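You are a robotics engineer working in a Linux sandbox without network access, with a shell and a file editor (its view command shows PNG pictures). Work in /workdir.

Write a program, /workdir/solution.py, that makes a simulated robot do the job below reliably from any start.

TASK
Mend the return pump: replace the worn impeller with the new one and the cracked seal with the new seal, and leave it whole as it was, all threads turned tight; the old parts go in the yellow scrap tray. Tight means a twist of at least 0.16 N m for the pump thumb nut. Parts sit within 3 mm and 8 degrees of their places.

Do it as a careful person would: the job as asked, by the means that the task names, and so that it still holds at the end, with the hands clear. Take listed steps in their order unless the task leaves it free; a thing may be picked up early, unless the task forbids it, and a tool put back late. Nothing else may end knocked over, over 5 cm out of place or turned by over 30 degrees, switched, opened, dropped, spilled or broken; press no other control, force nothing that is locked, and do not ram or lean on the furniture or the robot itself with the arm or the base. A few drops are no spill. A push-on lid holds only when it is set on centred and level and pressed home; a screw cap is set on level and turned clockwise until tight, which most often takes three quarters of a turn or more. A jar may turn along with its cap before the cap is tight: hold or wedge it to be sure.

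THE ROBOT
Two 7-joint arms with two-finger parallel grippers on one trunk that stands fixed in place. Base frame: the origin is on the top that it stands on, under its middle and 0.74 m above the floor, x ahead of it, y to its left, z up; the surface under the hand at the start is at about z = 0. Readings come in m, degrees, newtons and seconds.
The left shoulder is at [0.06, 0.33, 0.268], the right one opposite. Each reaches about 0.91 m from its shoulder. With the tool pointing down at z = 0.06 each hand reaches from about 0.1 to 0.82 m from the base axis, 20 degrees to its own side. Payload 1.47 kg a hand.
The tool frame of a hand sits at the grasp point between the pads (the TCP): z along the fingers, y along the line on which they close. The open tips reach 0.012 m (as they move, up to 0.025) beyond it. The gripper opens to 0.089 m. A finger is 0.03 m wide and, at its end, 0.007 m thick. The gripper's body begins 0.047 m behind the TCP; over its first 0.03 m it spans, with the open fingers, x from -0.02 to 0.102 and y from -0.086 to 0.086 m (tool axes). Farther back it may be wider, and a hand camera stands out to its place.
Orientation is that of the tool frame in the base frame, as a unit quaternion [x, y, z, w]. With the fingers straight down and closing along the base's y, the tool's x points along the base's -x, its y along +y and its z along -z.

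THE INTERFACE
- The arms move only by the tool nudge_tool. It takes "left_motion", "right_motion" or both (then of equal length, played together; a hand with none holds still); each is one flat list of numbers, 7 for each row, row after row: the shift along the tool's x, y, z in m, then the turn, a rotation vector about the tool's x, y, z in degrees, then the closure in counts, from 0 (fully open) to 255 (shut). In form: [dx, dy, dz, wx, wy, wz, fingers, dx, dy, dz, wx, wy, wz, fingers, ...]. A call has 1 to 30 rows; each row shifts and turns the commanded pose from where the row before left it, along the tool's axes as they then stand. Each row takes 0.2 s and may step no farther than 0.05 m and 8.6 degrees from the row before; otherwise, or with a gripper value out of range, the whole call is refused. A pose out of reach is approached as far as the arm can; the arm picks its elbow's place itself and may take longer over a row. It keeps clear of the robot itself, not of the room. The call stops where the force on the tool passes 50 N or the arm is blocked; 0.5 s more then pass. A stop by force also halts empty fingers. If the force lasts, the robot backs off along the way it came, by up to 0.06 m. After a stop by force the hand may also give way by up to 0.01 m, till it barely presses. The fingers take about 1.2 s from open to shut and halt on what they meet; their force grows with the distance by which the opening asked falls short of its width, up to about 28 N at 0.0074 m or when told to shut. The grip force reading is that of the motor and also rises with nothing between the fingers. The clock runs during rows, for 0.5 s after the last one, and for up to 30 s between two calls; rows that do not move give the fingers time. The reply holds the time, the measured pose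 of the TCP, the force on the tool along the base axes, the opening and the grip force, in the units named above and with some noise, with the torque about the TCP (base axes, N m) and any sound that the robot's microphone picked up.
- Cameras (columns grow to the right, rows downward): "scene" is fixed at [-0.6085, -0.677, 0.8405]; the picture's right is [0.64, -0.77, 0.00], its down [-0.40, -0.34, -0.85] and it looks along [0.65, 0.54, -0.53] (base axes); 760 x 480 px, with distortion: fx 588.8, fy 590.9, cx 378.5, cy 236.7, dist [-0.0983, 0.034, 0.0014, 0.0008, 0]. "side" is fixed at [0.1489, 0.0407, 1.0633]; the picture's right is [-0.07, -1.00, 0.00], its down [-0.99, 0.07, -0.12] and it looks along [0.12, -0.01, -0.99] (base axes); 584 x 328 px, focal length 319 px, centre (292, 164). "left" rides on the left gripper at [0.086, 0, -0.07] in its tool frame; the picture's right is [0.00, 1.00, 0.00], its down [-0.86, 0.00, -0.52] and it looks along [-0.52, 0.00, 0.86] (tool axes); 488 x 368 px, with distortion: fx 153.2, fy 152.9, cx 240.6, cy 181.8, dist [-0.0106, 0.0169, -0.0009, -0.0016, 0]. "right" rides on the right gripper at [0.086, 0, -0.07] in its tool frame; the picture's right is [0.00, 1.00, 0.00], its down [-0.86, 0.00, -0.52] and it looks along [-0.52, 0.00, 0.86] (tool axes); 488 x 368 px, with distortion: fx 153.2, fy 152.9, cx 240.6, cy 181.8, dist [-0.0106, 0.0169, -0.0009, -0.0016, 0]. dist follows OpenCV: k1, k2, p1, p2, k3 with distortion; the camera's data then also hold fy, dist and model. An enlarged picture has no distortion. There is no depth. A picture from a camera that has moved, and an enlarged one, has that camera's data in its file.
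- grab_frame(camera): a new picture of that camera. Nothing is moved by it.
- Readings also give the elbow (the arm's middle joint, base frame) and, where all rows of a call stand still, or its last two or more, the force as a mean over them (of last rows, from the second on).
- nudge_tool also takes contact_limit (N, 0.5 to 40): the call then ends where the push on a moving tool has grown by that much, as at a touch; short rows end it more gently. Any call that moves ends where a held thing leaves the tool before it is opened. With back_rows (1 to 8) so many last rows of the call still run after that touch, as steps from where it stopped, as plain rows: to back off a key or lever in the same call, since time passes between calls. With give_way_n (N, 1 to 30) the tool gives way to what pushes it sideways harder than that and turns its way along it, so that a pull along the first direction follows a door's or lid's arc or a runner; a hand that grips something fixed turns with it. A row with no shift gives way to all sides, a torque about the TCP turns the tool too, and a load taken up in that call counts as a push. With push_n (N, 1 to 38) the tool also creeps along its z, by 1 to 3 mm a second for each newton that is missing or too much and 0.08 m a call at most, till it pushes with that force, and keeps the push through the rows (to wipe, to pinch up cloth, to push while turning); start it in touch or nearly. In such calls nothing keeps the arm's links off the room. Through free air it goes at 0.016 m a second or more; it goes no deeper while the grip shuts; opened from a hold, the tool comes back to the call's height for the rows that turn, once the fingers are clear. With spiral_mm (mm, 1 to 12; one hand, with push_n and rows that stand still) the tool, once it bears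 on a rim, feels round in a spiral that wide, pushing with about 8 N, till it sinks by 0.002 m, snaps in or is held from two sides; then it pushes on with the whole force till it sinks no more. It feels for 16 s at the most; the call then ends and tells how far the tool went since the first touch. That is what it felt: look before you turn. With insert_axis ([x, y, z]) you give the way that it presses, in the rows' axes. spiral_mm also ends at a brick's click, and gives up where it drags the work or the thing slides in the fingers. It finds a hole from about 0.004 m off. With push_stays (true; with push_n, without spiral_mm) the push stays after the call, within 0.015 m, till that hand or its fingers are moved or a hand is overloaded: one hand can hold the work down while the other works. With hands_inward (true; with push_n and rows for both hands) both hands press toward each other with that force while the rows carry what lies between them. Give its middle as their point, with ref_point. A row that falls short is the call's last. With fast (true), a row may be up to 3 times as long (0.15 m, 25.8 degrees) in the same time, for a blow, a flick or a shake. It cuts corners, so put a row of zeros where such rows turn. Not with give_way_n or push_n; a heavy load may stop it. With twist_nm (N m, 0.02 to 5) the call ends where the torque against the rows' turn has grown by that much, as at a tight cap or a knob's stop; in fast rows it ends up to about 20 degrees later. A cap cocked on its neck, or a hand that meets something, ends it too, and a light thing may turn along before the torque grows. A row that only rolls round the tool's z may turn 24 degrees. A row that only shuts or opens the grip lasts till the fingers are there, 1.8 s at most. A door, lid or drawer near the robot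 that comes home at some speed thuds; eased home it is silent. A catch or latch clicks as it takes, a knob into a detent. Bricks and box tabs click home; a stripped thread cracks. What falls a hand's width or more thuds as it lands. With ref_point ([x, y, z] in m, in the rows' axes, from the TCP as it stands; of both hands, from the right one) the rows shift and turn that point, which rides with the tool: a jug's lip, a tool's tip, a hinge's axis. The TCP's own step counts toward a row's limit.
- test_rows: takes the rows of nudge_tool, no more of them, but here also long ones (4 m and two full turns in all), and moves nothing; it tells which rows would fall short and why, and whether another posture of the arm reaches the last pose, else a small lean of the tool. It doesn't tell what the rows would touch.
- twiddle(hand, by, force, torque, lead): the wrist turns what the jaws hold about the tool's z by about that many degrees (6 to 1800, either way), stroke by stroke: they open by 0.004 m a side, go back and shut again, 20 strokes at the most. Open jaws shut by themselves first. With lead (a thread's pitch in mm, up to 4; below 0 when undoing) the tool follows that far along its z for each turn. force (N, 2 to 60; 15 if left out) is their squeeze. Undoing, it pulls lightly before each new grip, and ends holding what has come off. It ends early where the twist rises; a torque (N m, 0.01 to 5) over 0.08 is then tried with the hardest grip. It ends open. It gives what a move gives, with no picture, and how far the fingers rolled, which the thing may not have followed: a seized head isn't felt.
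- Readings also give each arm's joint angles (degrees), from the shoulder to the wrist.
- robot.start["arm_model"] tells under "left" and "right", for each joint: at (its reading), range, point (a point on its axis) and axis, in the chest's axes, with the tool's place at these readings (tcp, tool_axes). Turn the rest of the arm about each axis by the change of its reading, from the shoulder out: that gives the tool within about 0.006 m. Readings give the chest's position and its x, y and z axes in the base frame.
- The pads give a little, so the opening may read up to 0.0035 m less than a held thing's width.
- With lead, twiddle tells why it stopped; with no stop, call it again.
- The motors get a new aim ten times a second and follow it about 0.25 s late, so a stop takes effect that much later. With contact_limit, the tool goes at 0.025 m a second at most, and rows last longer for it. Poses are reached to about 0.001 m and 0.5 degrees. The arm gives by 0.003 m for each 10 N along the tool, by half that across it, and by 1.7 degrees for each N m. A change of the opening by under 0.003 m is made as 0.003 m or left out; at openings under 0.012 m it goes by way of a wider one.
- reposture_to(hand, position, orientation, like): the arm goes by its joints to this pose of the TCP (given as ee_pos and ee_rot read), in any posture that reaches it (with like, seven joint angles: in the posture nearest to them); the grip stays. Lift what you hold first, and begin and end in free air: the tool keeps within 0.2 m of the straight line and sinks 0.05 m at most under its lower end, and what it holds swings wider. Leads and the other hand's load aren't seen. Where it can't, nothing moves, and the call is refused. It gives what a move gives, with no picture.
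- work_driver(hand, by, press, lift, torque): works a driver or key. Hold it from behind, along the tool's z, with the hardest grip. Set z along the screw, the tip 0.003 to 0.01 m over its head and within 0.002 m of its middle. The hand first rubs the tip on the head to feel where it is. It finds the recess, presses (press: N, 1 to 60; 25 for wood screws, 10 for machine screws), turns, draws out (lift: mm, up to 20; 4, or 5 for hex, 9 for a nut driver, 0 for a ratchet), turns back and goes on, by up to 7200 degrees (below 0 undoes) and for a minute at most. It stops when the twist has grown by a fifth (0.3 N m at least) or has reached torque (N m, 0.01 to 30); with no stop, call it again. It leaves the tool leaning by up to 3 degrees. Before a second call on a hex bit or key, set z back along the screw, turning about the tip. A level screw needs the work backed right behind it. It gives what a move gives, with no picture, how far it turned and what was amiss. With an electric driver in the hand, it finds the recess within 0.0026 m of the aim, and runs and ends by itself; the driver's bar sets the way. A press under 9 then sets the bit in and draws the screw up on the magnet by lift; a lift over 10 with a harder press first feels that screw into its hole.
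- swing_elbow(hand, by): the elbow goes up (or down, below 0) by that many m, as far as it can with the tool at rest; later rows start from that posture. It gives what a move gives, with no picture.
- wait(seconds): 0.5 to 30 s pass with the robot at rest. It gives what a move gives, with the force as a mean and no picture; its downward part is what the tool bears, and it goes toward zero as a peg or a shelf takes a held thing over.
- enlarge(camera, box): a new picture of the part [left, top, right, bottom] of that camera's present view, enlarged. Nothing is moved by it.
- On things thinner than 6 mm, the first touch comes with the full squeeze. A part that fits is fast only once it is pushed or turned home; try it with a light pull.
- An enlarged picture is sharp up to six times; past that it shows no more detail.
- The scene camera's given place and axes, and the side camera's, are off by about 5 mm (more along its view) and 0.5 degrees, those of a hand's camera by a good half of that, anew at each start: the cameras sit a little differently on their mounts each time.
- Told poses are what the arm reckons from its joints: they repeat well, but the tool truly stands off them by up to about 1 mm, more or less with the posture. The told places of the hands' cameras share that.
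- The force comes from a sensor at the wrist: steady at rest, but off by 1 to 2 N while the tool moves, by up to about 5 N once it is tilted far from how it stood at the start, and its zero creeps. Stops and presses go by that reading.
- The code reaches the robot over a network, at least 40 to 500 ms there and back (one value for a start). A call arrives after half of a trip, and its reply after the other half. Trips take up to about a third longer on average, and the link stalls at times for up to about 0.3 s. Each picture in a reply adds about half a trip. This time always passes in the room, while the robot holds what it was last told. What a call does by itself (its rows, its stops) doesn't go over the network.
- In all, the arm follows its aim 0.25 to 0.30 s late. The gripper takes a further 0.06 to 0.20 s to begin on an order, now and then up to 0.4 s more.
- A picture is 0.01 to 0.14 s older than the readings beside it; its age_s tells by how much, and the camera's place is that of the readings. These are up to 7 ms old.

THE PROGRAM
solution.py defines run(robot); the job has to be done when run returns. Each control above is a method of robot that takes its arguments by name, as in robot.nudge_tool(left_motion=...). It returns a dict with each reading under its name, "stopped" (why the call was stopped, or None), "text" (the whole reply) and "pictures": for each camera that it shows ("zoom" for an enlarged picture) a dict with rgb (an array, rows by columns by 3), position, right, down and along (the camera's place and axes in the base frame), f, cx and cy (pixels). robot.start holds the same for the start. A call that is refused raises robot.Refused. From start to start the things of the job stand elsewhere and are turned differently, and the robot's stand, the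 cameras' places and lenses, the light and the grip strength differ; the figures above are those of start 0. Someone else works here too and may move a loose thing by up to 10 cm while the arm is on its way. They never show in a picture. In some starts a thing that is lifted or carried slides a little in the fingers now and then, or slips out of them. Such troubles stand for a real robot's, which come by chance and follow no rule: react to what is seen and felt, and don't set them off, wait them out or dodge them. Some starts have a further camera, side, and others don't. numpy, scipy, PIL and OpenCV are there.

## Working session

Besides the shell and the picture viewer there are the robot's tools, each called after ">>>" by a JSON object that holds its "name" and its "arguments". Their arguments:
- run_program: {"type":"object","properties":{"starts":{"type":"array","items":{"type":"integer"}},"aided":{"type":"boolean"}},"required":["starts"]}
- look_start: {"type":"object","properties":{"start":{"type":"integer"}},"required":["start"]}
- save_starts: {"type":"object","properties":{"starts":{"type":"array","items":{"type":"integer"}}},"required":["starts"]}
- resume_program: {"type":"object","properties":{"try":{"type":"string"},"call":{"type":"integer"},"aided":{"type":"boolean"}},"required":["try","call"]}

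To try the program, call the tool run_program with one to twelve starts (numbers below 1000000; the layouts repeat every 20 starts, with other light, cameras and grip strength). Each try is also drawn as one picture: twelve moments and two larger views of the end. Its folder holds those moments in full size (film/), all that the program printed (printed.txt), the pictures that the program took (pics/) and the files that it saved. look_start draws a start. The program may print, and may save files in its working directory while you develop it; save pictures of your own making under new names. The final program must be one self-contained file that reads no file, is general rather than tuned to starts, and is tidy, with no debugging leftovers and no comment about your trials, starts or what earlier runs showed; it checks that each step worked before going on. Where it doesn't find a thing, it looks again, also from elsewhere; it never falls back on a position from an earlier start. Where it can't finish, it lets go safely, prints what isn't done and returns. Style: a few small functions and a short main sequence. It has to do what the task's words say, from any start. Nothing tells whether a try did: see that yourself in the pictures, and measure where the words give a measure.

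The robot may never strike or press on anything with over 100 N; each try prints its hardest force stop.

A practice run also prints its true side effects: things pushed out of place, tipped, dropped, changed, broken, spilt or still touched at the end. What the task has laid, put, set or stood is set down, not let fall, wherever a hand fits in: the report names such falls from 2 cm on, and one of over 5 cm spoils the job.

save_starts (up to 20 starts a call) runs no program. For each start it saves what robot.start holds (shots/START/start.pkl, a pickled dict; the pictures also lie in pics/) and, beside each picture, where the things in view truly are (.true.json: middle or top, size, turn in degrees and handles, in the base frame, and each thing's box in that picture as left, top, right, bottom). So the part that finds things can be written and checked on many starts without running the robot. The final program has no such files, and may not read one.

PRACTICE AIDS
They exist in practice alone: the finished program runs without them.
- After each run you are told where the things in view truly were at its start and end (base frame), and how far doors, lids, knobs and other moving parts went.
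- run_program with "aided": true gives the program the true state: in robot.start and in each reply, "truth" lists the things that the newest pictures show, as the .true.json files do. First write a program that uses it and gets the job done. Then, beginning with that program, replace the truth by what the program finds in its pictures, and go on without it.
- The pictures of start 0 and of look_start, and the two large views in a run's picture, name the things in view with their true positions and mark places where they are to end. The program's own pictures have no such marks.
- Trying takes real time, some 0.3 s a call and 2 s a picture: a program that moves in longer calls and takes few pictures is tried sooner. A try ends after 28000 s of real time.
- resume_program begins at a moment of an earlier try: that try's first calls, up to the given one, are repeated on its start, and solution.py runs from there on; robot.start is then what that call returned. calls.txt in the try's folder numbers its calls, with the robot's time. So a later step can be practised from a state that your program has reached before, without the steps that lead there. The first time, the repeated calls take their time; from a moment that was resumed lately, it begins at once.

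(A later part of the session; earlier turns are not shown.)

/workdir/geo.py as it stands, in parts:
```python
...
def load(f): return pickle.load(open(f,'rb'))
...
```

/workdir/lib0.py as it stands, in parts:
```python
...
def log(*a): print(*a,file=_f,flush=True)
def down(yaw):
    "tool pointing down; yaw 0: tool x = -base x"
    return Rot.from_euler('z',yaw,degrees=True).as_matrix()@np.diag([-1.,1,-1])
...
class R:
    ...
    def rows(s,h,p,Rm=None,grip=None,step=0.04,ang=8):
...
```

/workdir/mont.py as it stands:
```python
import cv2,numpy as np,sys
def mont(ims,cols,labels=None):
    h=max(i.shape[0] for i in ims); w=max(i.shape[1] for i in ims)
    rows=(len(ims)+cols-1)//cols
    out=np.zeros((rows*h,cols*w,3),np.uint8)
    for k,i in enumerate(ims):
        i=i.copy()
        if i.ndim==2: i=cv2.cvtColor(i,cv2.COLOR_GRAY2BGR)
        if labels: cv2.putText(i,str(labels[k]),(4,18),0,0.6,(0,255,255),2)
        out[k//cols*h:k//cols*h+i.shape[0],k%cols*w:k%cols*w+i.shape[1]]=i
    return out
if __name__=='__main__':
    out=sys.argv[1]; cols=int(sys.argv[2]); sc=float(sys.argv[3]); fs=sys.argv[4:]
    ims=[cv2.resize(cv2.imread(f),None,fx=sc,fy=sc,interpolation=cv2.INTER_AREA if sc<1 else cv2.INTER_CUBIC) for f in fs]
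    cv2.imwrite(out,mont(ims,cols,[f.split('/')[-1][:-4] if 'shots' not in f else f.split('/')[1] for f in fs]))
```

View /workdir/v/a.png

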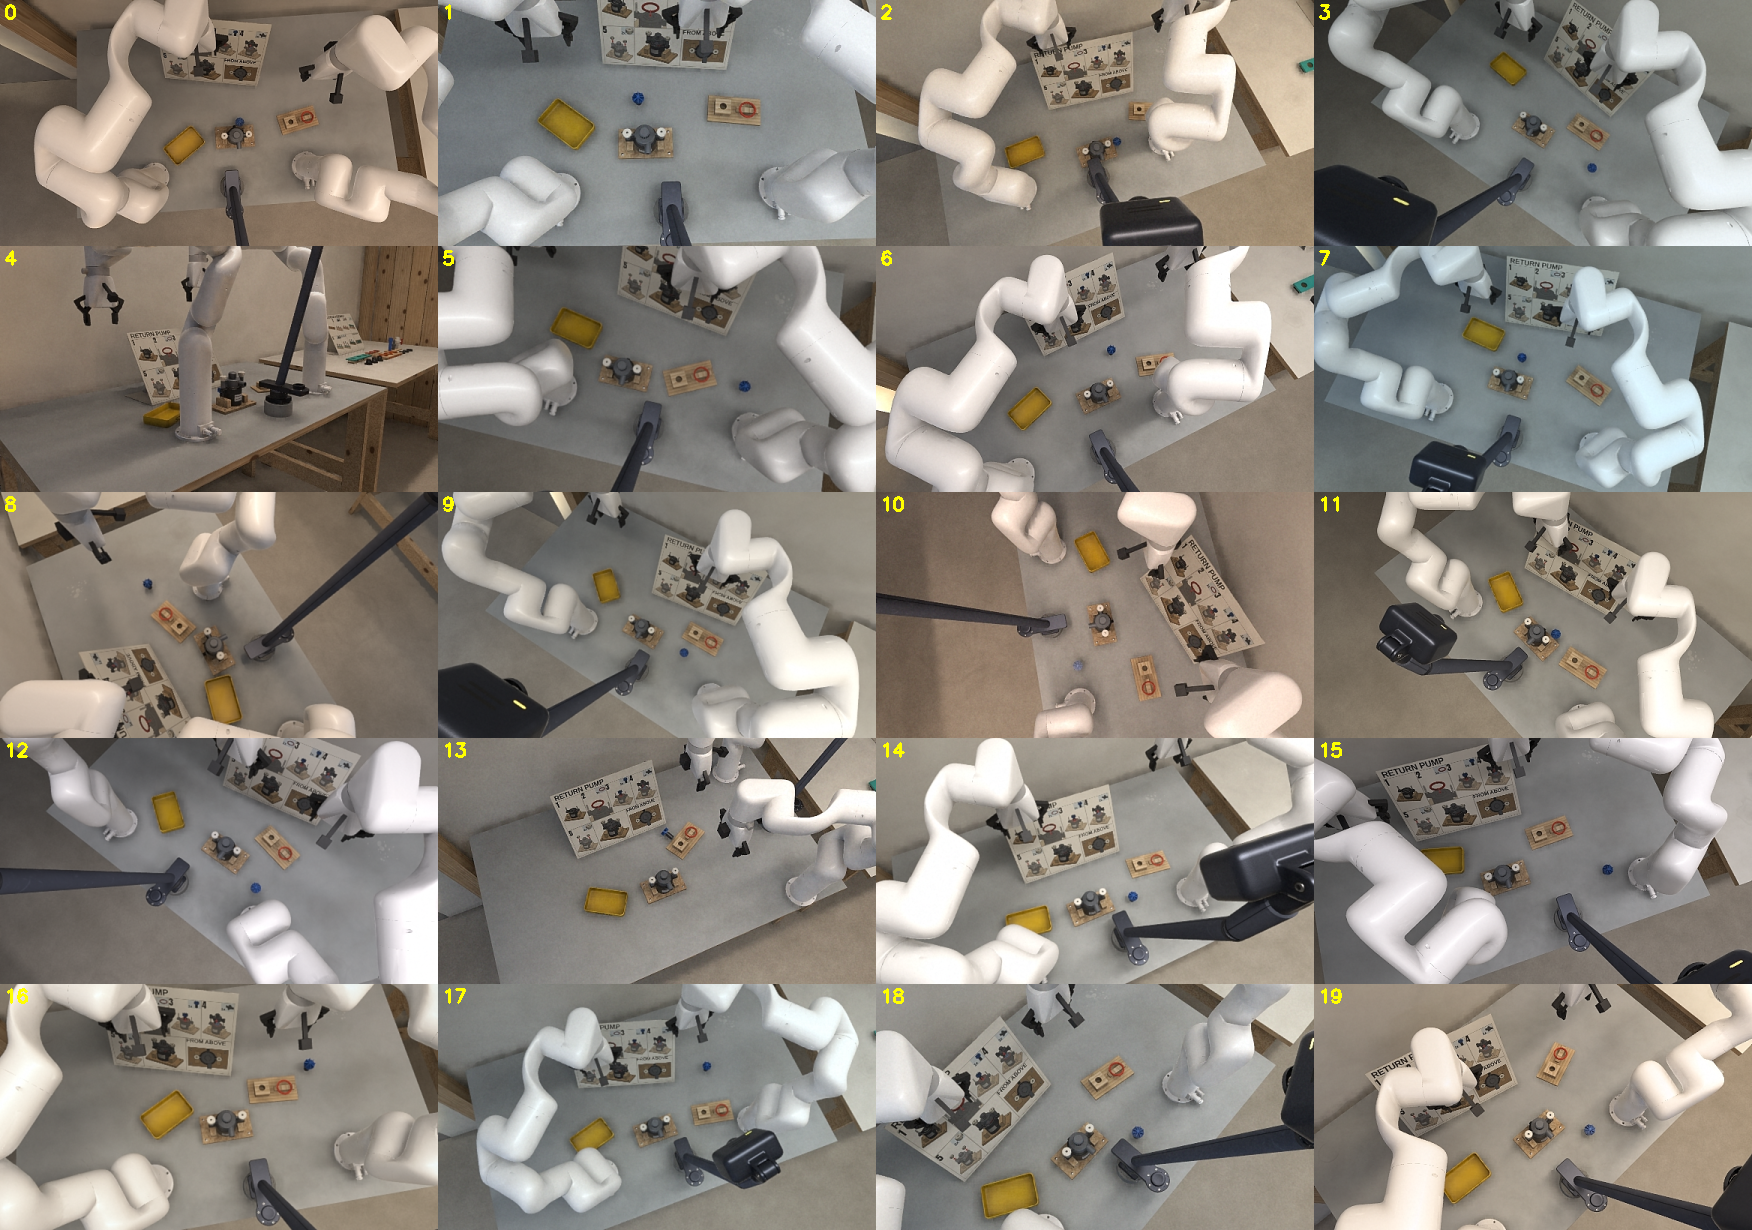

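```bash
cd /workdir; python3 - <<'EOF'
import pickle,numpy as np
s=pickle.load(open('shots/0/start.pkl','rb'))
print(s.keys())
for h in('left','right'):
    m=s['arm_model'][h]
    print(h,type(m)); 
    print(m)
for i in range(20):
    s=pickle.load(open(f'shots/{i}/start.pkl','rb'))
    print(i,s['left_ee_pos'],s['left_joint angles'],s['right_ee_pos'],s['right_joint angles'],s['right_elbow'])
EOF
cat > body.py <<'EOF'
import time
U=np.array([0,0,1.])
def run(robot):
    r=R(robot); h='right'
    def test(h,*poses):
        keep=r.cmd[h]; rows=[]
        for p,Rm in poses:
            rows+=r.rows(h,np.array(p),Rm,step=4,ang=170); r.cmd[h]=(np.array(p),Rm)
        r.cmd[h]=keep; t=time.time()
        o=robot.test_rows(**{h+'_motion':[float(x) for q in rows for x in q]})
        log(h,poses[-1][0],'%.1f s'%(time.time()-t),o)
    test(h,([0.201,-0.16,0.2],down(0)),([0.201,-0.16,0.05],down(-90)),([0.201,-0.16,0.0305],down(-90)))
    test(h,([0.201,-0.16,0.2],down(0)),([0.201,-0.16,0.0305],down(0)))
    test(h,([0.2,-0.36,0.2],down(0)),([0.2,-0.36,0.04],down(0)))
    test(h,([0.22,-0.41,0.2],down(0)),([0.22,-0.41,0.04],down(0)))
    test(h,([0.26,-0.33,0.2],down(0)),([0.26,-0.33,0.04],down(0)))
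    test(h,([0.3,0.3,0.2],down(0)),([0.39,0.33,0.05],down(0)))
    test(h,([0.3,0.,0.2],down(170)),([0.3,0.,0.15],down(180)))
    test('left',([0.3,0.,0.3],down(0)),([0.2,-0.3,0.2],down(0)),([0.2,-0.3,0.04],down(0)))
EOF
cat lib0.py body.py > solution.py
```

```text
dict_keys(['stopped', 'text', 'clock', 'left_ee_pos', 'left_ee_rot', 'left_force', 'left_moment', 'left_finger_gap', 'left_grasp_force', 'left_joint angles', 'left_elbow', 'right_ee_pos', 'right_ee_rot', 'right_force', 'right_moment', 'right_finger_gap', 'right_grasp_force', 'right_joint angles', 'right_elbow', 'chest position', 'chest axes', 'pictures', 'arm_model'])
left <class 'dict'>
{'at': [29.15, -1.59, 2.89, 94.7, 0.12, 86.96, -147.88], 'range': [[-175.0, 175.0], [-116.0, 118.0], [-175.0, 175.0], [-3.0, 181.0], [-175.0, 175.0], [-95.0, 178.0], [-175.0, 175.0]], 'point': [[0.06, 0.33, 0.0], [0.06, 0.33, 0.0], [0.0529, 0.334, 0.2929], [0.0974, 0.3061, 0.2944], [0.3908, 0.1224, 0.3532], [0.3908, 0.1224, 0.3532], [0.4551, 0.0821, 0.2561]], 'axis': [[0.0, 0.0, -1.0], [0.4871, 0.8734, 0.0], [0.0242, -0.0135, -0.9996], [0.5304, 0.8477, 0.0014], [-0.8465, 0.5296, 0.0543], [0.5303, 0.8478, -0.0006], [0.0014, -0.0002, 1.0]], 'slides': [False, False, False, False, False, False, False], 'tcp': [0.4549, 0.0822, 0.1063], 'tool_axes': [[-1.0, -0.0016, 0.0014], [-0.0016, 1.0, 0.0002], [-0.0014, 0.0002, -1.0]]}
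right <class 'dict'>
{'at': [70.95, -49.38, -38.87, 126.64, -28.57, 94.86, -139.38], 'range': [[-175.0, 175.0], [-116.0, 118.0], [-175.0, 175.0], [-3.0, 181.0], [-175.0, 175.0], [-95.0, 178.0], [-175.0, 175.0]], 'point': [[0.06, -0.33, 0.0], [0.06, -0.33, 0.0], [-0.0126, -0.5402, 0.1908], [0.0272, -0.5258, 0.2218], [0.3061, -0.3357, 0.3189], [0.3061, -0.3357, 0.3189], [0.3639, -0.2863, 0.222]], 'axis': [[0.0, 0.0, 1.0], [-0.9452, 0.3265, 0.0], [-0.2478, -0.7175, 0.651], [-0.6025, 0.6404, 0.4764], [0.7567, 0.6482, 0.0856], [-0.6506, 0.7594, -0.0001], [0.0007, 0.0005, -1.0]], 'slides': [False, False, False, False, False, False, False], 'tcp': [0.364, -0.2862, 0.0722], 'tool_axes': [[-1.0, 0.0006, -0.0007], [0.0006, 1.0, 0.0005], [0.0007, 0.0005, -1.0]]}
0 [0.4549, 0.082, 0.3741] [29.1, -1.6, 2.9, 94.7, 0.1, 87.0, -147.9] [0.3639, -0.2863, 0.3403] [70.9, -49.4, -38.9, 126.6, -28.6, 94.9, -139.4] [0.0269, -0.5259, 0.4899]
1 [0.3674, 0.2814, 0.3611] [37.3, -34.6, -19.5, 124.0, -10.9, 89.0, -158.8] [0.3859, -0.0665, 0.3514] [34.5, -11.4, 4.0, 108.8, 0.8, 82.6, -141.7] [0.0519, -0.331, 0.5659]
2 [0.4624, 0.0089, 0.3383] [29.6, 7.5, 9.8, 89.9, -1.3, 82.8, -140.5] [0.4017, -0.4067, 0.3719] [-62.2, -31.7, 35.1, 115.9, 17.7, 90.9, 148.9] [0.0319, -0.212, 0.54]
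3 [0.393, 0.2442, 0.3431] [76.6, -40.6, -42.5, 121.4, -26.0, 90.8, -138.6] [0.3839, -0.0769, 0.3459] [42.6, -13.0, -4.0, 111.3, -0.9, 81.7, -141.2] [0.0511, -0.3429, 0.5649]
4 [0.44, 0.4274, 0.3217] [-51.4, -20.1, 31.1, 118.5, 10.2, 79.2, 155.8] [0.4626, -0.0248, 0.3932] [27.1, 7.4, 11.2, 81.0, -1.5, 91.8, -141.8] [0.134, -0.2801, 0.5519]
5 [0.3883, 0.4005, 0.3064] [-41.1, -31.0, 22.6, 130.2, 11.6, 79.0, 156.2] [0.318, -0.0405, 0.381] [40.7, -16.8, 6.2, 108.8, 1.8, 87.8, -133.4] [0.0299, -0.3481, 0.5639]
6 [0.3909, -0.0326, 0.3323] [42.6, 2.4, 5.1, 96.9, -0.2, 80.7, -132.2] [0.4011, -0.4399, 0.3799] [-62.6, -28.0, 32.6, 113.4, 14.6, 90.7, 147.1] [0.0401, -0.23, 0.5481]
7 [0.4048, 0.2261, 0.3141] [82.5, -40.3, -47.7, 123.8, -28.7, 86.3, -135.3] [0.3736, -0.1179, 0.3687] [54.5, -19.6, -16.4, 112.6, -5.5, 86.4, -140.6] [0.0428, -0.3801, 0.5611]
8 [0.4629, -0.0118, 0.3689] [33.5, 11.3, 8.1, 80.0, -1.6, 88.8, -138.6] [0.3394, -0.4337, 0.3587] [-49.8, -37.5, 19.6, 126.0, 11.8, 89.8, 146.0] [-0.0161, -0.2121, 0.53]
9 [0.4252, 0.3554, 0.3033] [66.9, -42.8, -51.4, 124.0, -32.0, 86.5, -153.5] [0.3827, -0.0836, 0.3177] [45.3, -14.4, -7.0, 117.1, -1.8, 77.2, -141.0] [0.0492, -0.351, 0.5652]
10 [0.3774, 0.1054, 0.3312] [38.5, -17.6, -2.7, 117.9, -0.8, 79.6, -144.0] [0.4281, -0.2598, 0.3946] [88.7, -39.1, -50.2, 106.2, -29.5, 99.9, -139.8] [0.0969, -0.49, 0.5171]
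11 [0.3583, 0.159, 0.3491] [61.5, -28.9, -23.6, 121.5, -11.2, 85.4, -138.6] [0.3578, -0.1573, 0.3577] [64.3, -29.2, -25.2, 119.9, -12.0, 86.9, -137.4] [0.036, -0.431, 0.5469]
12 [0.3188, -0.0277, 0.411] [40.0, -5.1, 13.1, 92.3, 1.2, 92.7, -126.9] [0.3412, -0.3129, 0.3601] [65.5, -52.6, -34.6, 126.0, -27.3, 99.9, -142.2] [0.0009, -0.531, 0.4801]
13 [0.3634, 0.1454, 0.3423] [40.0, -24.1, -6.8, 121.4, -2.8, 82.6, -145.9] [0.3775, -0.1038, 0.3868] [47.1, -16.3, -9.5, 107.3, -2.7, 88.8, -141.9] [0.0441, -0.3601, 0.5642]
14 [0.3367, 0.2005, 0.3893] [48.1, -33.4, -15.2, 119.3, -8.3, 93.2, -145.1] [0.4337, -0.3299, 0.357] [72.1, -38.6, -49.7, 114.0, -28.4, 92.9, -152.2] [0.05, -0.4909, 0.5181]
15 [0.3964, 0.4586, 0.3537] [-54.1, -25.8, 25.5, 118.4, 10.8, 85.2, 148.3] [0.4609, 0.0427, 0.3397] [37.5, 14.4, 6.6, 80.6, -1.6, 85.1, -135.9] [0.1539, -0.2501, 0.539]
16 [0.3893, 0.2508, 0.3672] [67.8, -36.4, -36.9, 118.2, -20.8, 92.2, -144.2] [0.3733, -0.118, 0.3158] [55.5, -20.9, -17.9, 122.2, -6.3, 77.6, -140.0] [0.0411, -0.3869, 0.5601]
17 [0.3376, 0.1986, 0.3747] [67.2, -38.1, -27.1, 121.5, -16.3, 93.3, -135.7] [0.3697, -0.1287, 0.3765] [56.4, -21.6, -18.2, 112.7, -6.6, 87.9, -140.4] [0.04, -0.3901, 0.559]
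18 [0.384, 0.2577, 0.321] [74.9, -44.5, -42.6, 126.8, -28.4, 89.3, -138.0] [0.3832, -0.081, 0.3335] [43.9, -13.8, -5.4, 114.0, -1.4, 79.8, -141.2] [0.0498, -0.3471, 0.565]
19 [0.3753, 0.1111, 0.3123] [50.6, -19.2, -13.4, 121.8, -4.5, 76.9, -141.1] [0.3585, -0.2924, 0.3628] [74.0, -51.3, -38.2, 123.0, -29.4, 100.0, -137.9] [0.035, -0.5339, 0.483]
```

>>> {"name": "resume_program", "arguments": {"try": "016_start0", "call": 248}}

```text
start 0: the program ran to its end; ended at 389 s after 8 calls; force stops 0; side effects: cracked seal was let fall 2 cm into its place; picture: runs/019_start0/film.png
truly, at the start (base frame, m): new seal middle [0.273, -0.354, 0.02], turned -78.0 degrees; new impeller middle [0.27, -0.054, 0.026], turned -58.0 degrees; pump cover middle [0.197, -0.03, 0.108], turned -90.0 degrees; pump thumb nut middle [0.21, 0.018, 0.118], turned -90.0 degrees; pump thumb nut middle [0.21, -0.078, 0.118], turned -90.0 degrees; svc scrap top [0.188, 0.192, 0.004], turned -54.0 degrees; pump leaflet middle [0.561, 0.042, 0.133], turned -99.0 degrees; spares board middle [0.264, -0.315, 0.016], turned -78.0 degrees
truly, at the end (base frame, m): pump cover middle [0.197, -0.029, 0.108], turned -90.0 degrees; pump thumb nut middle [0.15, -0.161, 0.009], turned 0.0 degrees; pump thumb nut middle [0.201, -0.16, 0.009], turned -8.0 degrees; worn impeller middle [0.236, 0.157, 0.019], turned -4.0 degrees; cracked seal middle [0.22, 0.163, 0.027], turned -59.0 degrees; svc scrap top [0.196, 0.193, 0.004], turned -58.0 degrees; yellow scrap tray middle [0.196, 0.193, 0.015], turned -58.0 degrees; spares board middle [0.264, -0.315, 0.016], turned -78.0 degrees; pump leaflet middle [0.561, 0.042, 0.133], turned -99.0 degrees
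```

```bash
cd /workdir; cut -c1-1200 runs/019_start0/log.txt
```

```text
right [0.201, -0.16, 0.0305] 0.1 s {'stopped': None, 'text': 'every row is in reach', 'every row is in reach': '', 'pictures': {}}
right [0.201, -0.16, 0.0305] 0.1 s {'stopped': None, 'text': 'every row is in reach', 'every row is in reach': '', 'pictures': {}}
right [0.2, -0.36, 0.04] 0.3 s {'stopped': None, 'text': "right hand would fall short: row 1, 2 (row 1: the arm would meet the robot's body; short by 0.104 m and 0.0 degrees; no clear posture reaches the last pose from here; it does with the tool turned by [0.0, 30.0, 0.0] degrees about the base axes)", 'right hand would fall short': "row 1, 2 (row 1: the arm would meet the robot's body; short by 0.104 m and 0.0 degrees; no clear posture reaches the last pose from here; it does with the tool turned by [0.0, 30.0, 0.0] degrees about the base axes)", 'pictures': {}}
right [0.22, -0.41, 0.04] 0.3 s {'stopped': None, 'text': "right hand would fall short: row 1, 2 (row 1: the arm would meet the robot's body; short by 0.13 m and 0.0 degrees; another posture of the arm reaches the last pose)", 'right hand would fall short': "row 1, 2 (row 1: the arm would meet the robot's body; short by 0.13 m and 0.0 degrees; another posture of the arm reaches the last pose)", 'pictures': {}}
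right [0.26, -0.33, 0.04] 0.1 s {'stopped': None, 'text': 'every row is in reach', 'every row is in reach': '', 'pictures': {}}
right [0.39, 0.33, 0.05] 0.3 s {'stopped': None, 'text': 'right hand would fall short: row 1, 2 (row 1: the arm would meet the other arm; short by 0.023 m and 0.0 degrees; no clear posture reaches the last pose from here; it does with the tool turned by [30.0, 0.0, 0.0] degrees about the base axes)', 'right hand would fall short': 'row 1, 2 (row 1: the arm would meet the other arm; short by 0.023 m and 0.0 degrees; no clear posture reaches the last pose from here; it does with the tool turned by [30.0, 0.0, 0.0] degrees about the base axes)', 'pictures': {}}
right [0.3, 0.0, 0.15] 0.3 s {'stopped': None, 'text': 'right hand would fall short: row 2, 3 (row 2: joint 1, 7 at its end (1 is at the shoulder); short by 0.032 m and 56.0 degrees; another posture of the arm reaches the last pose)', 'right hand would fall short': 'row 2, 3 (row 2: joint 1, 7 at its end (1 is at the shoulder); short by 0.032 m and 56.0 degrees; another posture of the arm reaches the last pose)', 'pictures': {}}
left [0.2, -0.3, 0.04] 0.4 s {'stopped': None, 'text': 'left hand would fall short: row 1, 2, 3 (row 1: the arm would meet the other arm; short by 0.022 m and 0.0 degrees; no clear posture reaches the last pose from here; it does with the tool turned by [-21.0, 21.0, 0.0] degrees about the base axes)', 'left hand would fall short': 'row 1, 2, 3 (row 1: the arm would meet the other arm; short by 0.022 m and 0.0 degrees; no clear posture reaches the last pose from here; it does with the tool turned by [-21.0, 21.0, 0.0] degrees about the base axes)', 'pictures': {}}
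```

```bash
cd /workdir; python3 mont.py v/a.png 4 0.9 runs/016_start0/a[0-7].png; ls runs/002_start0/*.png runs/006_start0/*.png runs/007_start0/*.png runs/009_start0/*.png runs/011_start0/*.png | tr '\n' ' '
```

```text
runs/002_start0/film.png runs/002_start0/leaf.png runs/002_start0/leaf1.png runs/002_start0/leaf2.png runs/002_start0/leaf3.png runs/002_start0/leaf4.png runs/002_start0/obl.png runs/002_start0/oblimp.png runs/002_start0/oblz.png runs/002_start0/sp.png runs/002_start0/spz.png runs/002_start0/top.png runs/002_start0/topimp.png runs/002_start0/topz.png runs/006_start0/covgrip.png runs/006_start0/covtop.png runs/006_start0/covup.png runs/006_start0/film.png runs/006_start0/stud.png runs/007_start0/covtable.png runs/007_start0/film.png runs/007_start0/impgrip.png runs/007_start0/impup.png runs/007_start0/inobl.png runs/007_start0/inobl2.png runs/007_start0/intop.png runs/007_start0/intop2.png runs/009_start0/bareobl.png runs/009_start0/baretop.png runs/009_start0/film.png runs/009_start0/ns1.png runs/009_start0/ns2.png runs/009_start0/ns3.png runs/009_start0/ns4.png runs/009_start0/sup.png runs/009_start0/tray.png runs/011_start0/film.png runs/011_start0/w0.png runs/011_start0/w1.png runs/011_start0/w2.png runs/011_start0/w3.png runs/011_start0/w4.png runs/011_start0/w5.png runs/011_start0/w6.png runs/011_start0/w7.png 
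```

View /workdir/v/a.png

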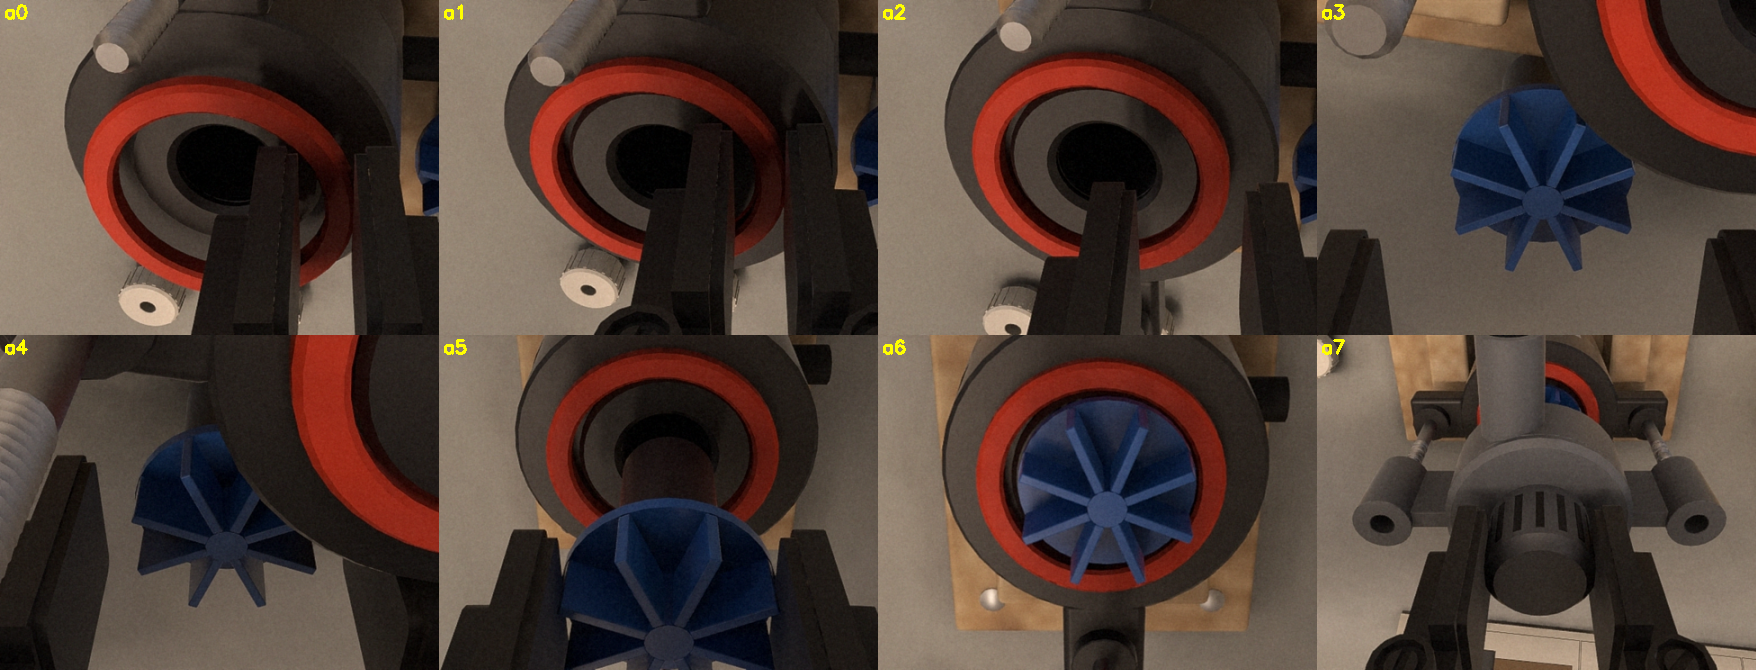

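```bash
cd /workdir; python3 mont.py v/a.png 4 0.9 runs/002_start0/{topz,oblz,leaf,spz}.png runs/007_start0/{covtable,intop,inobl,impup}.png runs/009_start0/{baretop,bareobl,sup,tray}.png
```

```text
(no output)
```

View /workdir/v/a.png

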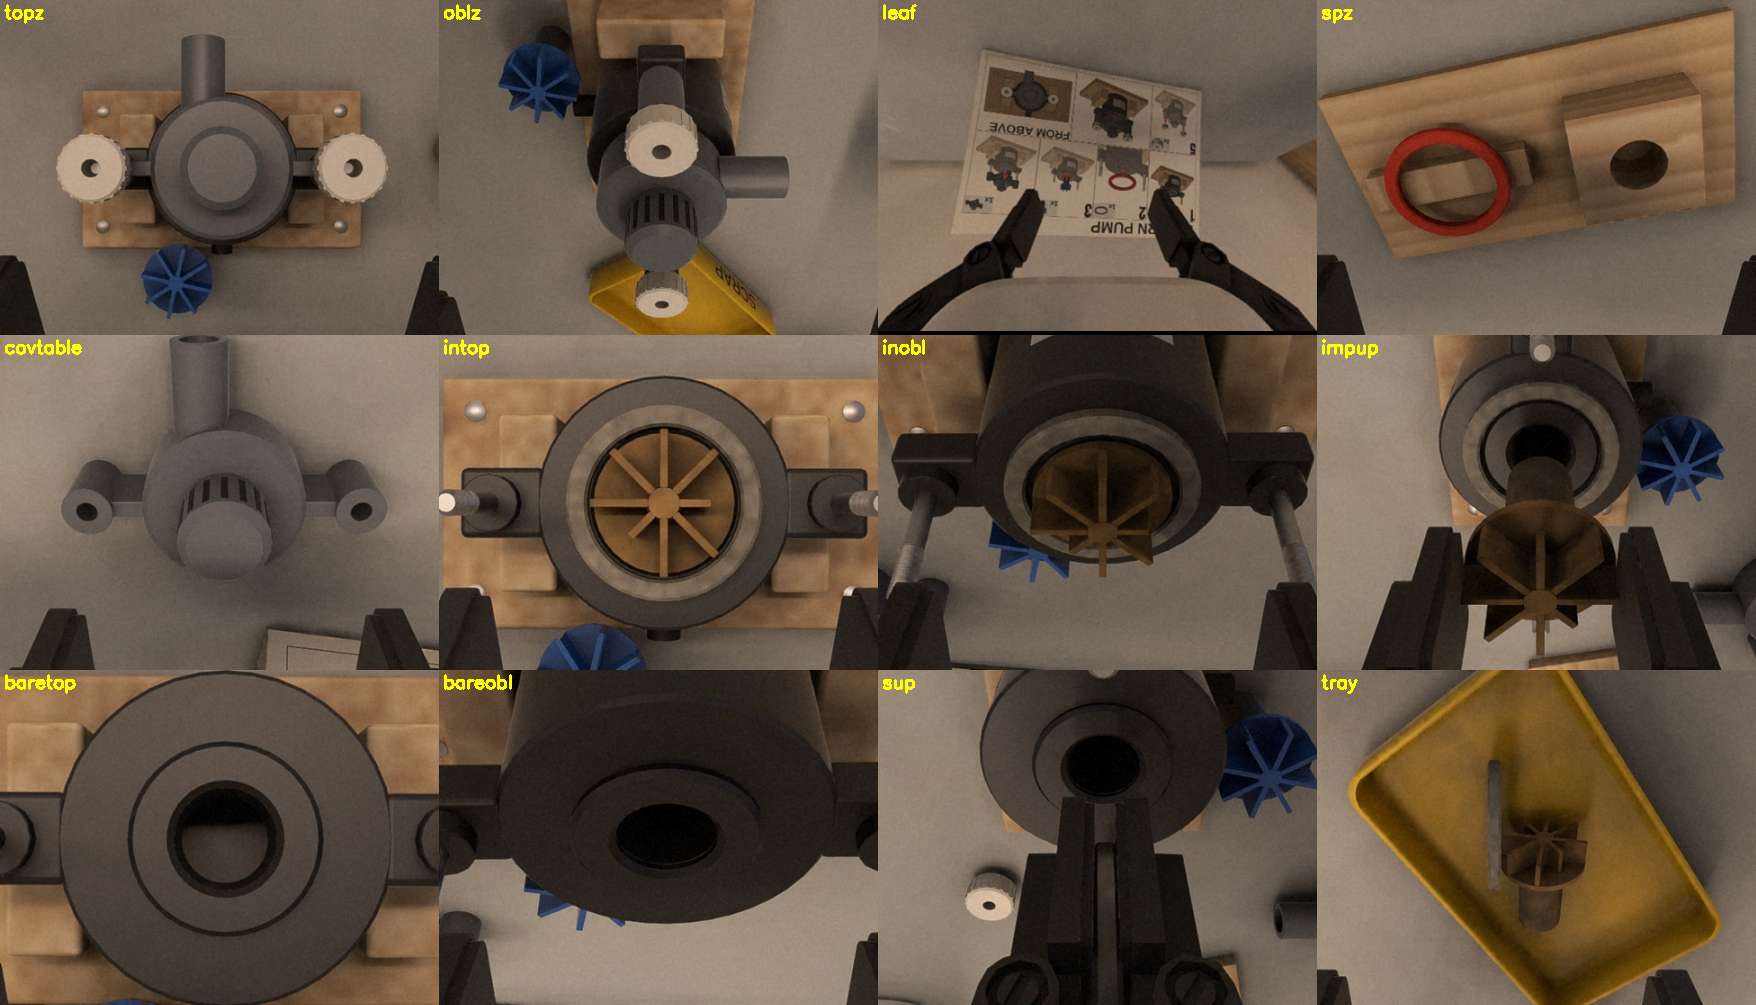

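```bash
mkdir -p /workdir/src; cd /workdir/src; cat > a_base.py <<'EOF'
"""Mend the return pump: new impeller and seal in, old ones to the scrap tray, nuts tight."""
import cv2
import numpy as np
from scipy.optimize import least_squares
from scipy.spatial.transform import Rotation

UP = np.array([0.0, 0.0, 1.0])

# The robot (m).
SHOULDERS = {"left": np.array([0.06, 0.33, 0.268]), "right": np.array([0.06, -0.33, 0.268])}
WRIST_LENGTH = 0.268
FULL_GAP = 0.0888
CAMERA_IN_TOOL = np.array([0.086, 0.0, -0.07])
CAMERA_AXES = np.array([[0.0, -0.857, -0.515], [1.0, 0.0, 0.0], [0.0, -0.515, 0.857]])
TRAVEL_Z, SURVEY_Z, REST_Z = 0.20, 0.34, 0.63


class Trouble(Exception):
    """A step did not work."""


# ---------------------------------------------------------------- geometry

def turn(axis, degrees):
    return Rotation.from_euler(axis, degrees, degrees=True).as_matrix()


def pointing_down(yaw):
    """Axes of a tool that points down; its camera looks toward the heading yaw."""
    return turn("z", yaw) @ np.diag([-1.0, 1.0, -1.0])


def heading(v):
    return float(np.degrees(np.arctan2(v[1], v[0])))


def toward(degrees):
    return turn("z", degrees)[:, 0]


def yaw_of(axes):
    return heading(axes[:, 1]) - 90


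def wrap(degrees, period=360):
    return (degrees + period / 2) % period - period / 2


def at(p, z):
    return np.array([p[0], p[1], z])


def apart(p, q):
    return float(np.hypot(p[0] - q[0], p[1] - q[1]))


def rotvec(matrix):
    return Rotation.from_matrix(matrix).as_rotvec()


def rotmat(vector):
    return Rotation.from_rotvec(vector).as_matrix()
EOF
cat > b_arm.py <<'EOF'


# ---------------------------------------------------------------- one arm

class Arm:
    """One arm with its gripper and camera; keeps track of the pose it was told to hold."""

    def __init__(self, robot, side):
        self.robot, self.side, self.shoulder = robot, side, SHOULDERS[side]
        self.reply = robot.start
        self.aim = self.pose()
        self.gap_asked = self.read("finger_gap")
        self.mount = np.zeros(6)

    def read(self, name):
        return np.array(self.reply[f"{self.side}_{name}"], float)

    def pose(self):
        return self.read("ee_pos"), Rotation.from_quat(self.read("ee_rot")).as_matrix()

    def bearing(self, p):
        return heading(p - self.shoulder)

    def wrist_angle(self):
        """The last joint: 0 with the camera on the side away from the shoulder."""
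        return self.read("joint angles")[6] * (1 if self.side == "right" else -1)

    def yaw_for(self, p, wrist):
        return self.bearing(p) + 180 - wrist

    def path(self, start, goal, step, wrist):
        """Poses from start to goal, round the arm's own base and within the wrist's range."""
        (p0, r0), (p1, r1) = start, goal
        swing = wrap(self.bearing(p1) - self.bearing(p0))
        spin = wrap(yaw_of(r1) - yaw_of(r0))
        if abs(wrist + swing - spin) > 195:
            spin += 360 * np.sign(wrist + swing - spin)
        tilt = rotvec(r0.T @ turn("z", -spin) @ r1)
        angle = abs(spin) + np.degrees(np.linalg.norm(tilt))
        count = int(np.ceil(max(np.linalg.norm(p1 - p0) / step, angle / 8.3, 1)))
        least = min(0.26, apart(p0, self.shoulder), apart(p1, self.shoulder))
        poses = []
        for t in np.linspace(0, 1, count + 1)[1:]:
            p = p0 + t * (p1 - p0)
            p = p + toward(self.bearing(p)) * max(0, least - apart(p, self.shoulder))
            poses.append((p, turn("z", t * spin) @ r0 @ rotmat(t * tilt)))
        return poses, wrist + swing - spin

    def rows(self, poses):
        counts = float(np.clip(255 * (1 - self.gap_asked / FULL_GAP), 0, 255))
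        flat = []
        for (p0, r0), (p1, r1) in zip([self.aim] + poses, poses):
            flat += [*(r0.T @ (p1 - p0)), *np.degrees(rotvec(r0.T @ r1)), counts]
        return {f"{self.side}_motion": [float(v) for v in flat]}

    def follow(self, poses, **limits):
        """Go through the poses; returns why the arm stopped, or None."""
        for i in range(0, len(poses), 30):
            part = poses[i:i + 30]
            self.reply = self.robot.nudge_tool(**self.rows(part), **limits)
            if self.reply["stopped"] or "push_n" in limits:
                self.aim = self.pose()
                return self.reply["stopped"]
            self.aim = part[-1]
        if np.linalg.norm(self.read("force")) < 2:
            (p, r), (p_true, r_true) = self.aim, self.pose()
            share = 0.4 if np.linalg.norm(p_true - p) < 0.0015 else 1
            self.aim = p + share * (p_true - p), r @ rotmat(0.4 * rotvec(r.T @ r_true))
        return None

    def move(self, p, axes=None, step=0.04, **limits):
        goal = np.array(p, float), self.aim[1] if axes is None else axes
        return self.follow(self.path(self.aim, goal, step, self.wrist_angle())[0], **limits)

    def can_reach(self, *goals):
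        start, wrist, poses = self.aim, self.wrist_angle(), []
        for goal in goals:
            more, wrist = self.path(start, goal, 0.04, wrist)
            poses += more[::-1][::max(1, len(more) // 5)][::-1]
            start = goal
        return "fall short" not in self.robot.test_rows(**self.rows(poses))["text"]

    def fingers(self, gap):
        self.gap_asked = gap
        self.follow([self.aim])
        return float(self.read("finger_gap"))

    def look(self, p=None, radius=None):
        """A picture of the surroundings of p, or of all that the camera sees."""
        box = np.array([0, 0, 488, 368])
        if p is not None:
            tcp, axes = self.pose()
            x, y, z = CAMERA_AXES.T @ (axes.T @ (p - tcp) - CAMERA_IN_TOOL)
            half = np.minimum(153 * radius / z * np.array([4 / 3, 1]), [244, 184])
            middle = np.clip(np.array([241, 182]) + 153 * np.array([x, y]) / z, half, box[2:] - half)
            box = np.r_[middle - half, middle + half]
        reply = self.robot.enlarge(camera=self.side, box=[int(v) for v in box])
        return View(reply["pictures"]["zoom"], self.mount)
EOF
cat > t_collect.py <<'EOF'


class View:
    def __init__(self, pic, mount): self.pic = pic

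def run(robot):
    import json, time
    f = open('log.txt', 'w')
    def log(*a): print(*a, file=f, flush=True)
    T = {}
    def upd(o):
        for t in o.get('truth', []):
            T.setdefault(t['name'], {})[tuple(np.round(t.get('centre', t.get('top'))[:2], 2))] = t
    upd(robot.start)
    log('wall', time.time())
    L, R = Arm(robot, 'left'), Arm(robot, 'right')
    def go(a, p, axes, tag):
        s = a.move(p, axes); upd(a.reply)
        log(tag, a.side, np.round(p, 3), np.round(a.pose()[0] - p, 4), a.read('joint angles').round(), a.read('elbow'), a.reply['clock'], s or '')
    def rest(a):
        p = at(a.shoulder + [0.2, 0, 0], REST_Z)
        go(a, p, pointing_down(a.yaw_for(p, 90 * np.sign(a.wrist_angle()))), 'rest')
    def shot(a, tag, *k):
        v = a.look(*k); log('pic', tag)
    rest(L)
    for i, (x, y, yaw) in enumerate([(0.20, -0.08, -10), (0.2, 0.12, 10), (0.42, 0.0, -20), (0.33, 0, -180)]):
        go(R, [x, y, SURVEY_Z], pointing_down(yaw), 'survey'); shot(R, 's%d' % i)
    nuts = np.array([t['centre'] for t in T['pump thumb nut'].values()]); c = nuts.mean(0)
    a = R
    if apart(c, R.shoulder) > 0.6:
        rest(R); a = L
    for w, z in ((110, 0.24), (37, 0.2), (-37, 0.2), (-110, 0.17)):
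        p = at(c, z); go(a, p, pointing_down(a.yaw_for(p, w)), 'cal'); shot(a, 'cal', at(c, 0.126), 0.062)
    go(a, at(c, 0.2), a.aim[1], 'up')
    for name in ('svc scrap', 'new seal', 'new impeller'):
        if name not in T: continue
        t = list(T[name].values())[0]; q = np.array(t.get('centre', t.get('top')))
        b = min((a, L, R), key=lambda b: abs(np.clip(apart(q, b.shoulder), 0.25, 0.68) - apart(q, b.shoulder)))
        if b is not a: rest(a); a = b
        p = at(q, 0.2); p = p - toward(a.bearing(p)) * (apart(q, a.shoulder) - np.clip(apart(q, a.shoulder), 0.25, 0.68))
        axes = pointing_down(a.yaw_for(p, -80 if a.wrist_angle() < 0 else 80))
        ok = a.can_reach((p, axes)); log('reach', name, ok)
        if ok:
            go(a, p, axes, name); shot(a, name, q, 0.12 if 'scrap' in name else 0.05)
    log('wall', time.time())
    json.dump({k: list(v.values()) for k, v in T.items()}, open('truth.json', 'w'))
EOF
cat a_base.py b_arm.py t_collect.py > ../solution.py
```

```text
(no output)
```

>>> {"name": "run_program", "arguments": {"starts": [0,2,6,13], "aided": true}}

```text
start 0: the program ran to its end; ended at 30 s after 25 calls; force stops 0; side effects: none; picture: runs/020_start0/film.png
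truly, at the start (base frame, m): new seal middle [0.273, -0.354, 0.02], turned -78.0 degrees; new impeller middle [0.27, -0.054, 0.026], turned -58.0 degrees; pump cover middle [0.197, -0.03, 0.108], turned -90.0 degrees; pump thumb nut middle [0.21, 0.018, 0.118], turned -90.0 degrees; pump thumb nut middle [0.21, -0.078, 0.118], turned -90.0 degrees; svc scrap top [0.188, 0.192, 0.004], turned -54.0 degrees; pump leaflet middle [0.561, 0.042, 0.133], turned -99.0 degrees; spares board middle [0.264, -0.315, 0.016], turned -78.0 degrees
truly, at the end (base frame, m): new seal middle [0.273, -0.354, 0.02], turned -78.0 degrees; new impeller middle [0.27, -0.054, 0.026], turned -58.0 degrees; pump cover middle [0.197, -0.03, 0.108], turned -90.0 degrees; pump thumb nut middle [0.21, 0.018, 0.118], turned -90.0 degrees; pump thumb nut middle [0.21, -0.078, 0.118], turned -90.0 degrees; svc scrap top [0.188, 0.192, 0.004], turned -54.0 degrees; spares board middle [0.264, -0.315, 0.016], turned -78.0 degrees; pump leaflet middle [0.561, 0.042, 0.133], turned -99.0 degrees; yellow scrap tray middle [0.188, 0.192, 0.015], turned -54.0 degrees

start 2: the program ran to its end; ended at 48 s after 25 calls; force stops 0; side effects: none; picture: runs/020_start2/film.png
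truly, at the start (base frame, m): new seal middle [0.204, -0.356, 0.02], turned -111.0 degrees; new impeller middle [0.12, -0.129, 0.026], turned 124.0 degrees; pump cover middle [0.097, -0.03, 0.108], turned -90.0 degrees; pump thumb nut middle [0.11, 0.018, 0.118], turned -90.0 degrees; pump thumb nut middle [0.11, -0.078, 0.118], turned -90.0 degrees; svc scrap top [0.214, 0.275, 0.004], turned -87.0 degrees; pump leaflet middle [0.452, -0.098, 0.133], turned -96.0 degrees; spares board middle [0.218, -0.319, 0.016], turned -111.0 degrees
truly, at the end (base frame, m): new seal middle [0.204, -0.356, 0.02], turned -111.0 degrees; new impeller middle [0.12, -0.129, 0.026], turned 124.0 degrees; pump cover middle [0.097, -0.03, 0.108], turned -90.0 degrees; pump thumb nut middle [0.11, 0.018, 0.118], turned -90.0 degrees; pump thumb nut middle [0.11, -0.078, 0.118], turned -90.0 degrees; svc scrap top [0.214, 0.275, 0.004], turned -87.0 degrees; spares board middle [0.218, -0.319, 0.016], turned -111.0 degrees; pump leaflet middle [0.452, -0.098, 0.133], turned -96.0 degrees

start 6: the program ran to its end; ended at 43 s after 28 calls; force stops 0; side effects: none; picture: runs/020_start6/film.png
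truly, at the start (base frame, m): new seal middle [0.217, -0.411, 0.02], turned -108.0 degrees; new impeller middle [0.363, -0.215, 0.026], turned 171.0 degrees; pump cover middle [0.197, -0.08, 0.108], turned -90.0 degrees; pump thumb nut middle [0.21, -0.032, 0.118], turned -90.0 degrees; pump thumb nut middle [0.21, -0.128, 0.118], turned -90.0 degrees; svc scrap top [0.279, 0.197, 0.004], turned -70.0 degrees; pump leaflet middle [0.584, -0.142, 0.133], turned -87.0 degrees; yellow scrap tray middle [0.279, 0.197, 0.015], turned -70.0 degrees; spares board middle [0.229, -0.373, 0.016], turned -108.0 degrees
truly, at the end (base frame, m): new seal middle [0.217, -0.411, 0.02], turned -108.0 degrees; new impeller middle [0.363, -0.215, 0.026], turned 171.0 degrees; pump cover middle [0.197, -0.08, 0.108], turned -90.0 degrees; pump thumb nut middle [0.21, -0.032, 0.118], turned -90.0 degrees; pump thumb nut middle [0.21, -0.128, 0.118], turned -90.0 degrees; cracked seal middle [0.21, -0.08, 0.081], turned -90.0 degrees; svc scrap top [0.279, 0.197, 0.004], turned -70.0 degrees; pump leaflet middle [0.584, -0.142, 0.133], turned -87.0 degrees; spares board middle [0.229, -0.373, 0.016], turned -108.0 degrees

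start 13: the program ran to its end; ended at 33 s after 28 calls; force stops 0; side effects: pressed on wall front with the arm or base; picture: runs/020_start13/film.png
truly, at the start (base frame, m): new seal middle [0.359, -0.089, 0.02], turned -151.0 degrees; new impeller middle [0.456, -0.12, 0.015], turned -131.0 degrees; pump cover middle [0.57, 0.103, 0.108], turned -180.0 degrees; pump thumb nut middle [0.618, 0.09, 0.118], turned -180.0 degrees; pump thumb nut middle [0.522, 0.09, 0.118], turned -180.0 degrees; svc scrap top [0.808, 0.067, 0.004], turned 149.0 degrees; spares board middle [0.394, -0.07, 0.016], turned -151.0 degrees; pump leaflet middle [0.651, -0.27, 0.133], turned -178.0 degrees
truly, at the end (base frame, m): new seal middle [0.359, -0.089, 0.02], turned -151.0 degrees; new impeller middle [0.456, -0.12, 0.015], turned -131.0 degrees; pump cover middle [0.57, 0.103, 0.108], turned -180.0 degrees; pump thumb nut middle [0.618, 0.09, 0.118], turned -180.0 degrees; pump thumb nut middle [0.522, 0.09, 0.118], turned -180.0 degrees; svc scrap top [0.808, 0.067, 0.004], turned 149.0 degrees; spares board middle [0.394, -0.07, 0.016], turned -151.0 degrees; pump leaflet middle [0.651, -0.27, 0.133], turned -178.0 degrees; yellow scrap tray middle [0.808, 0.067, 0.015], turned 149.0 degrees
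```

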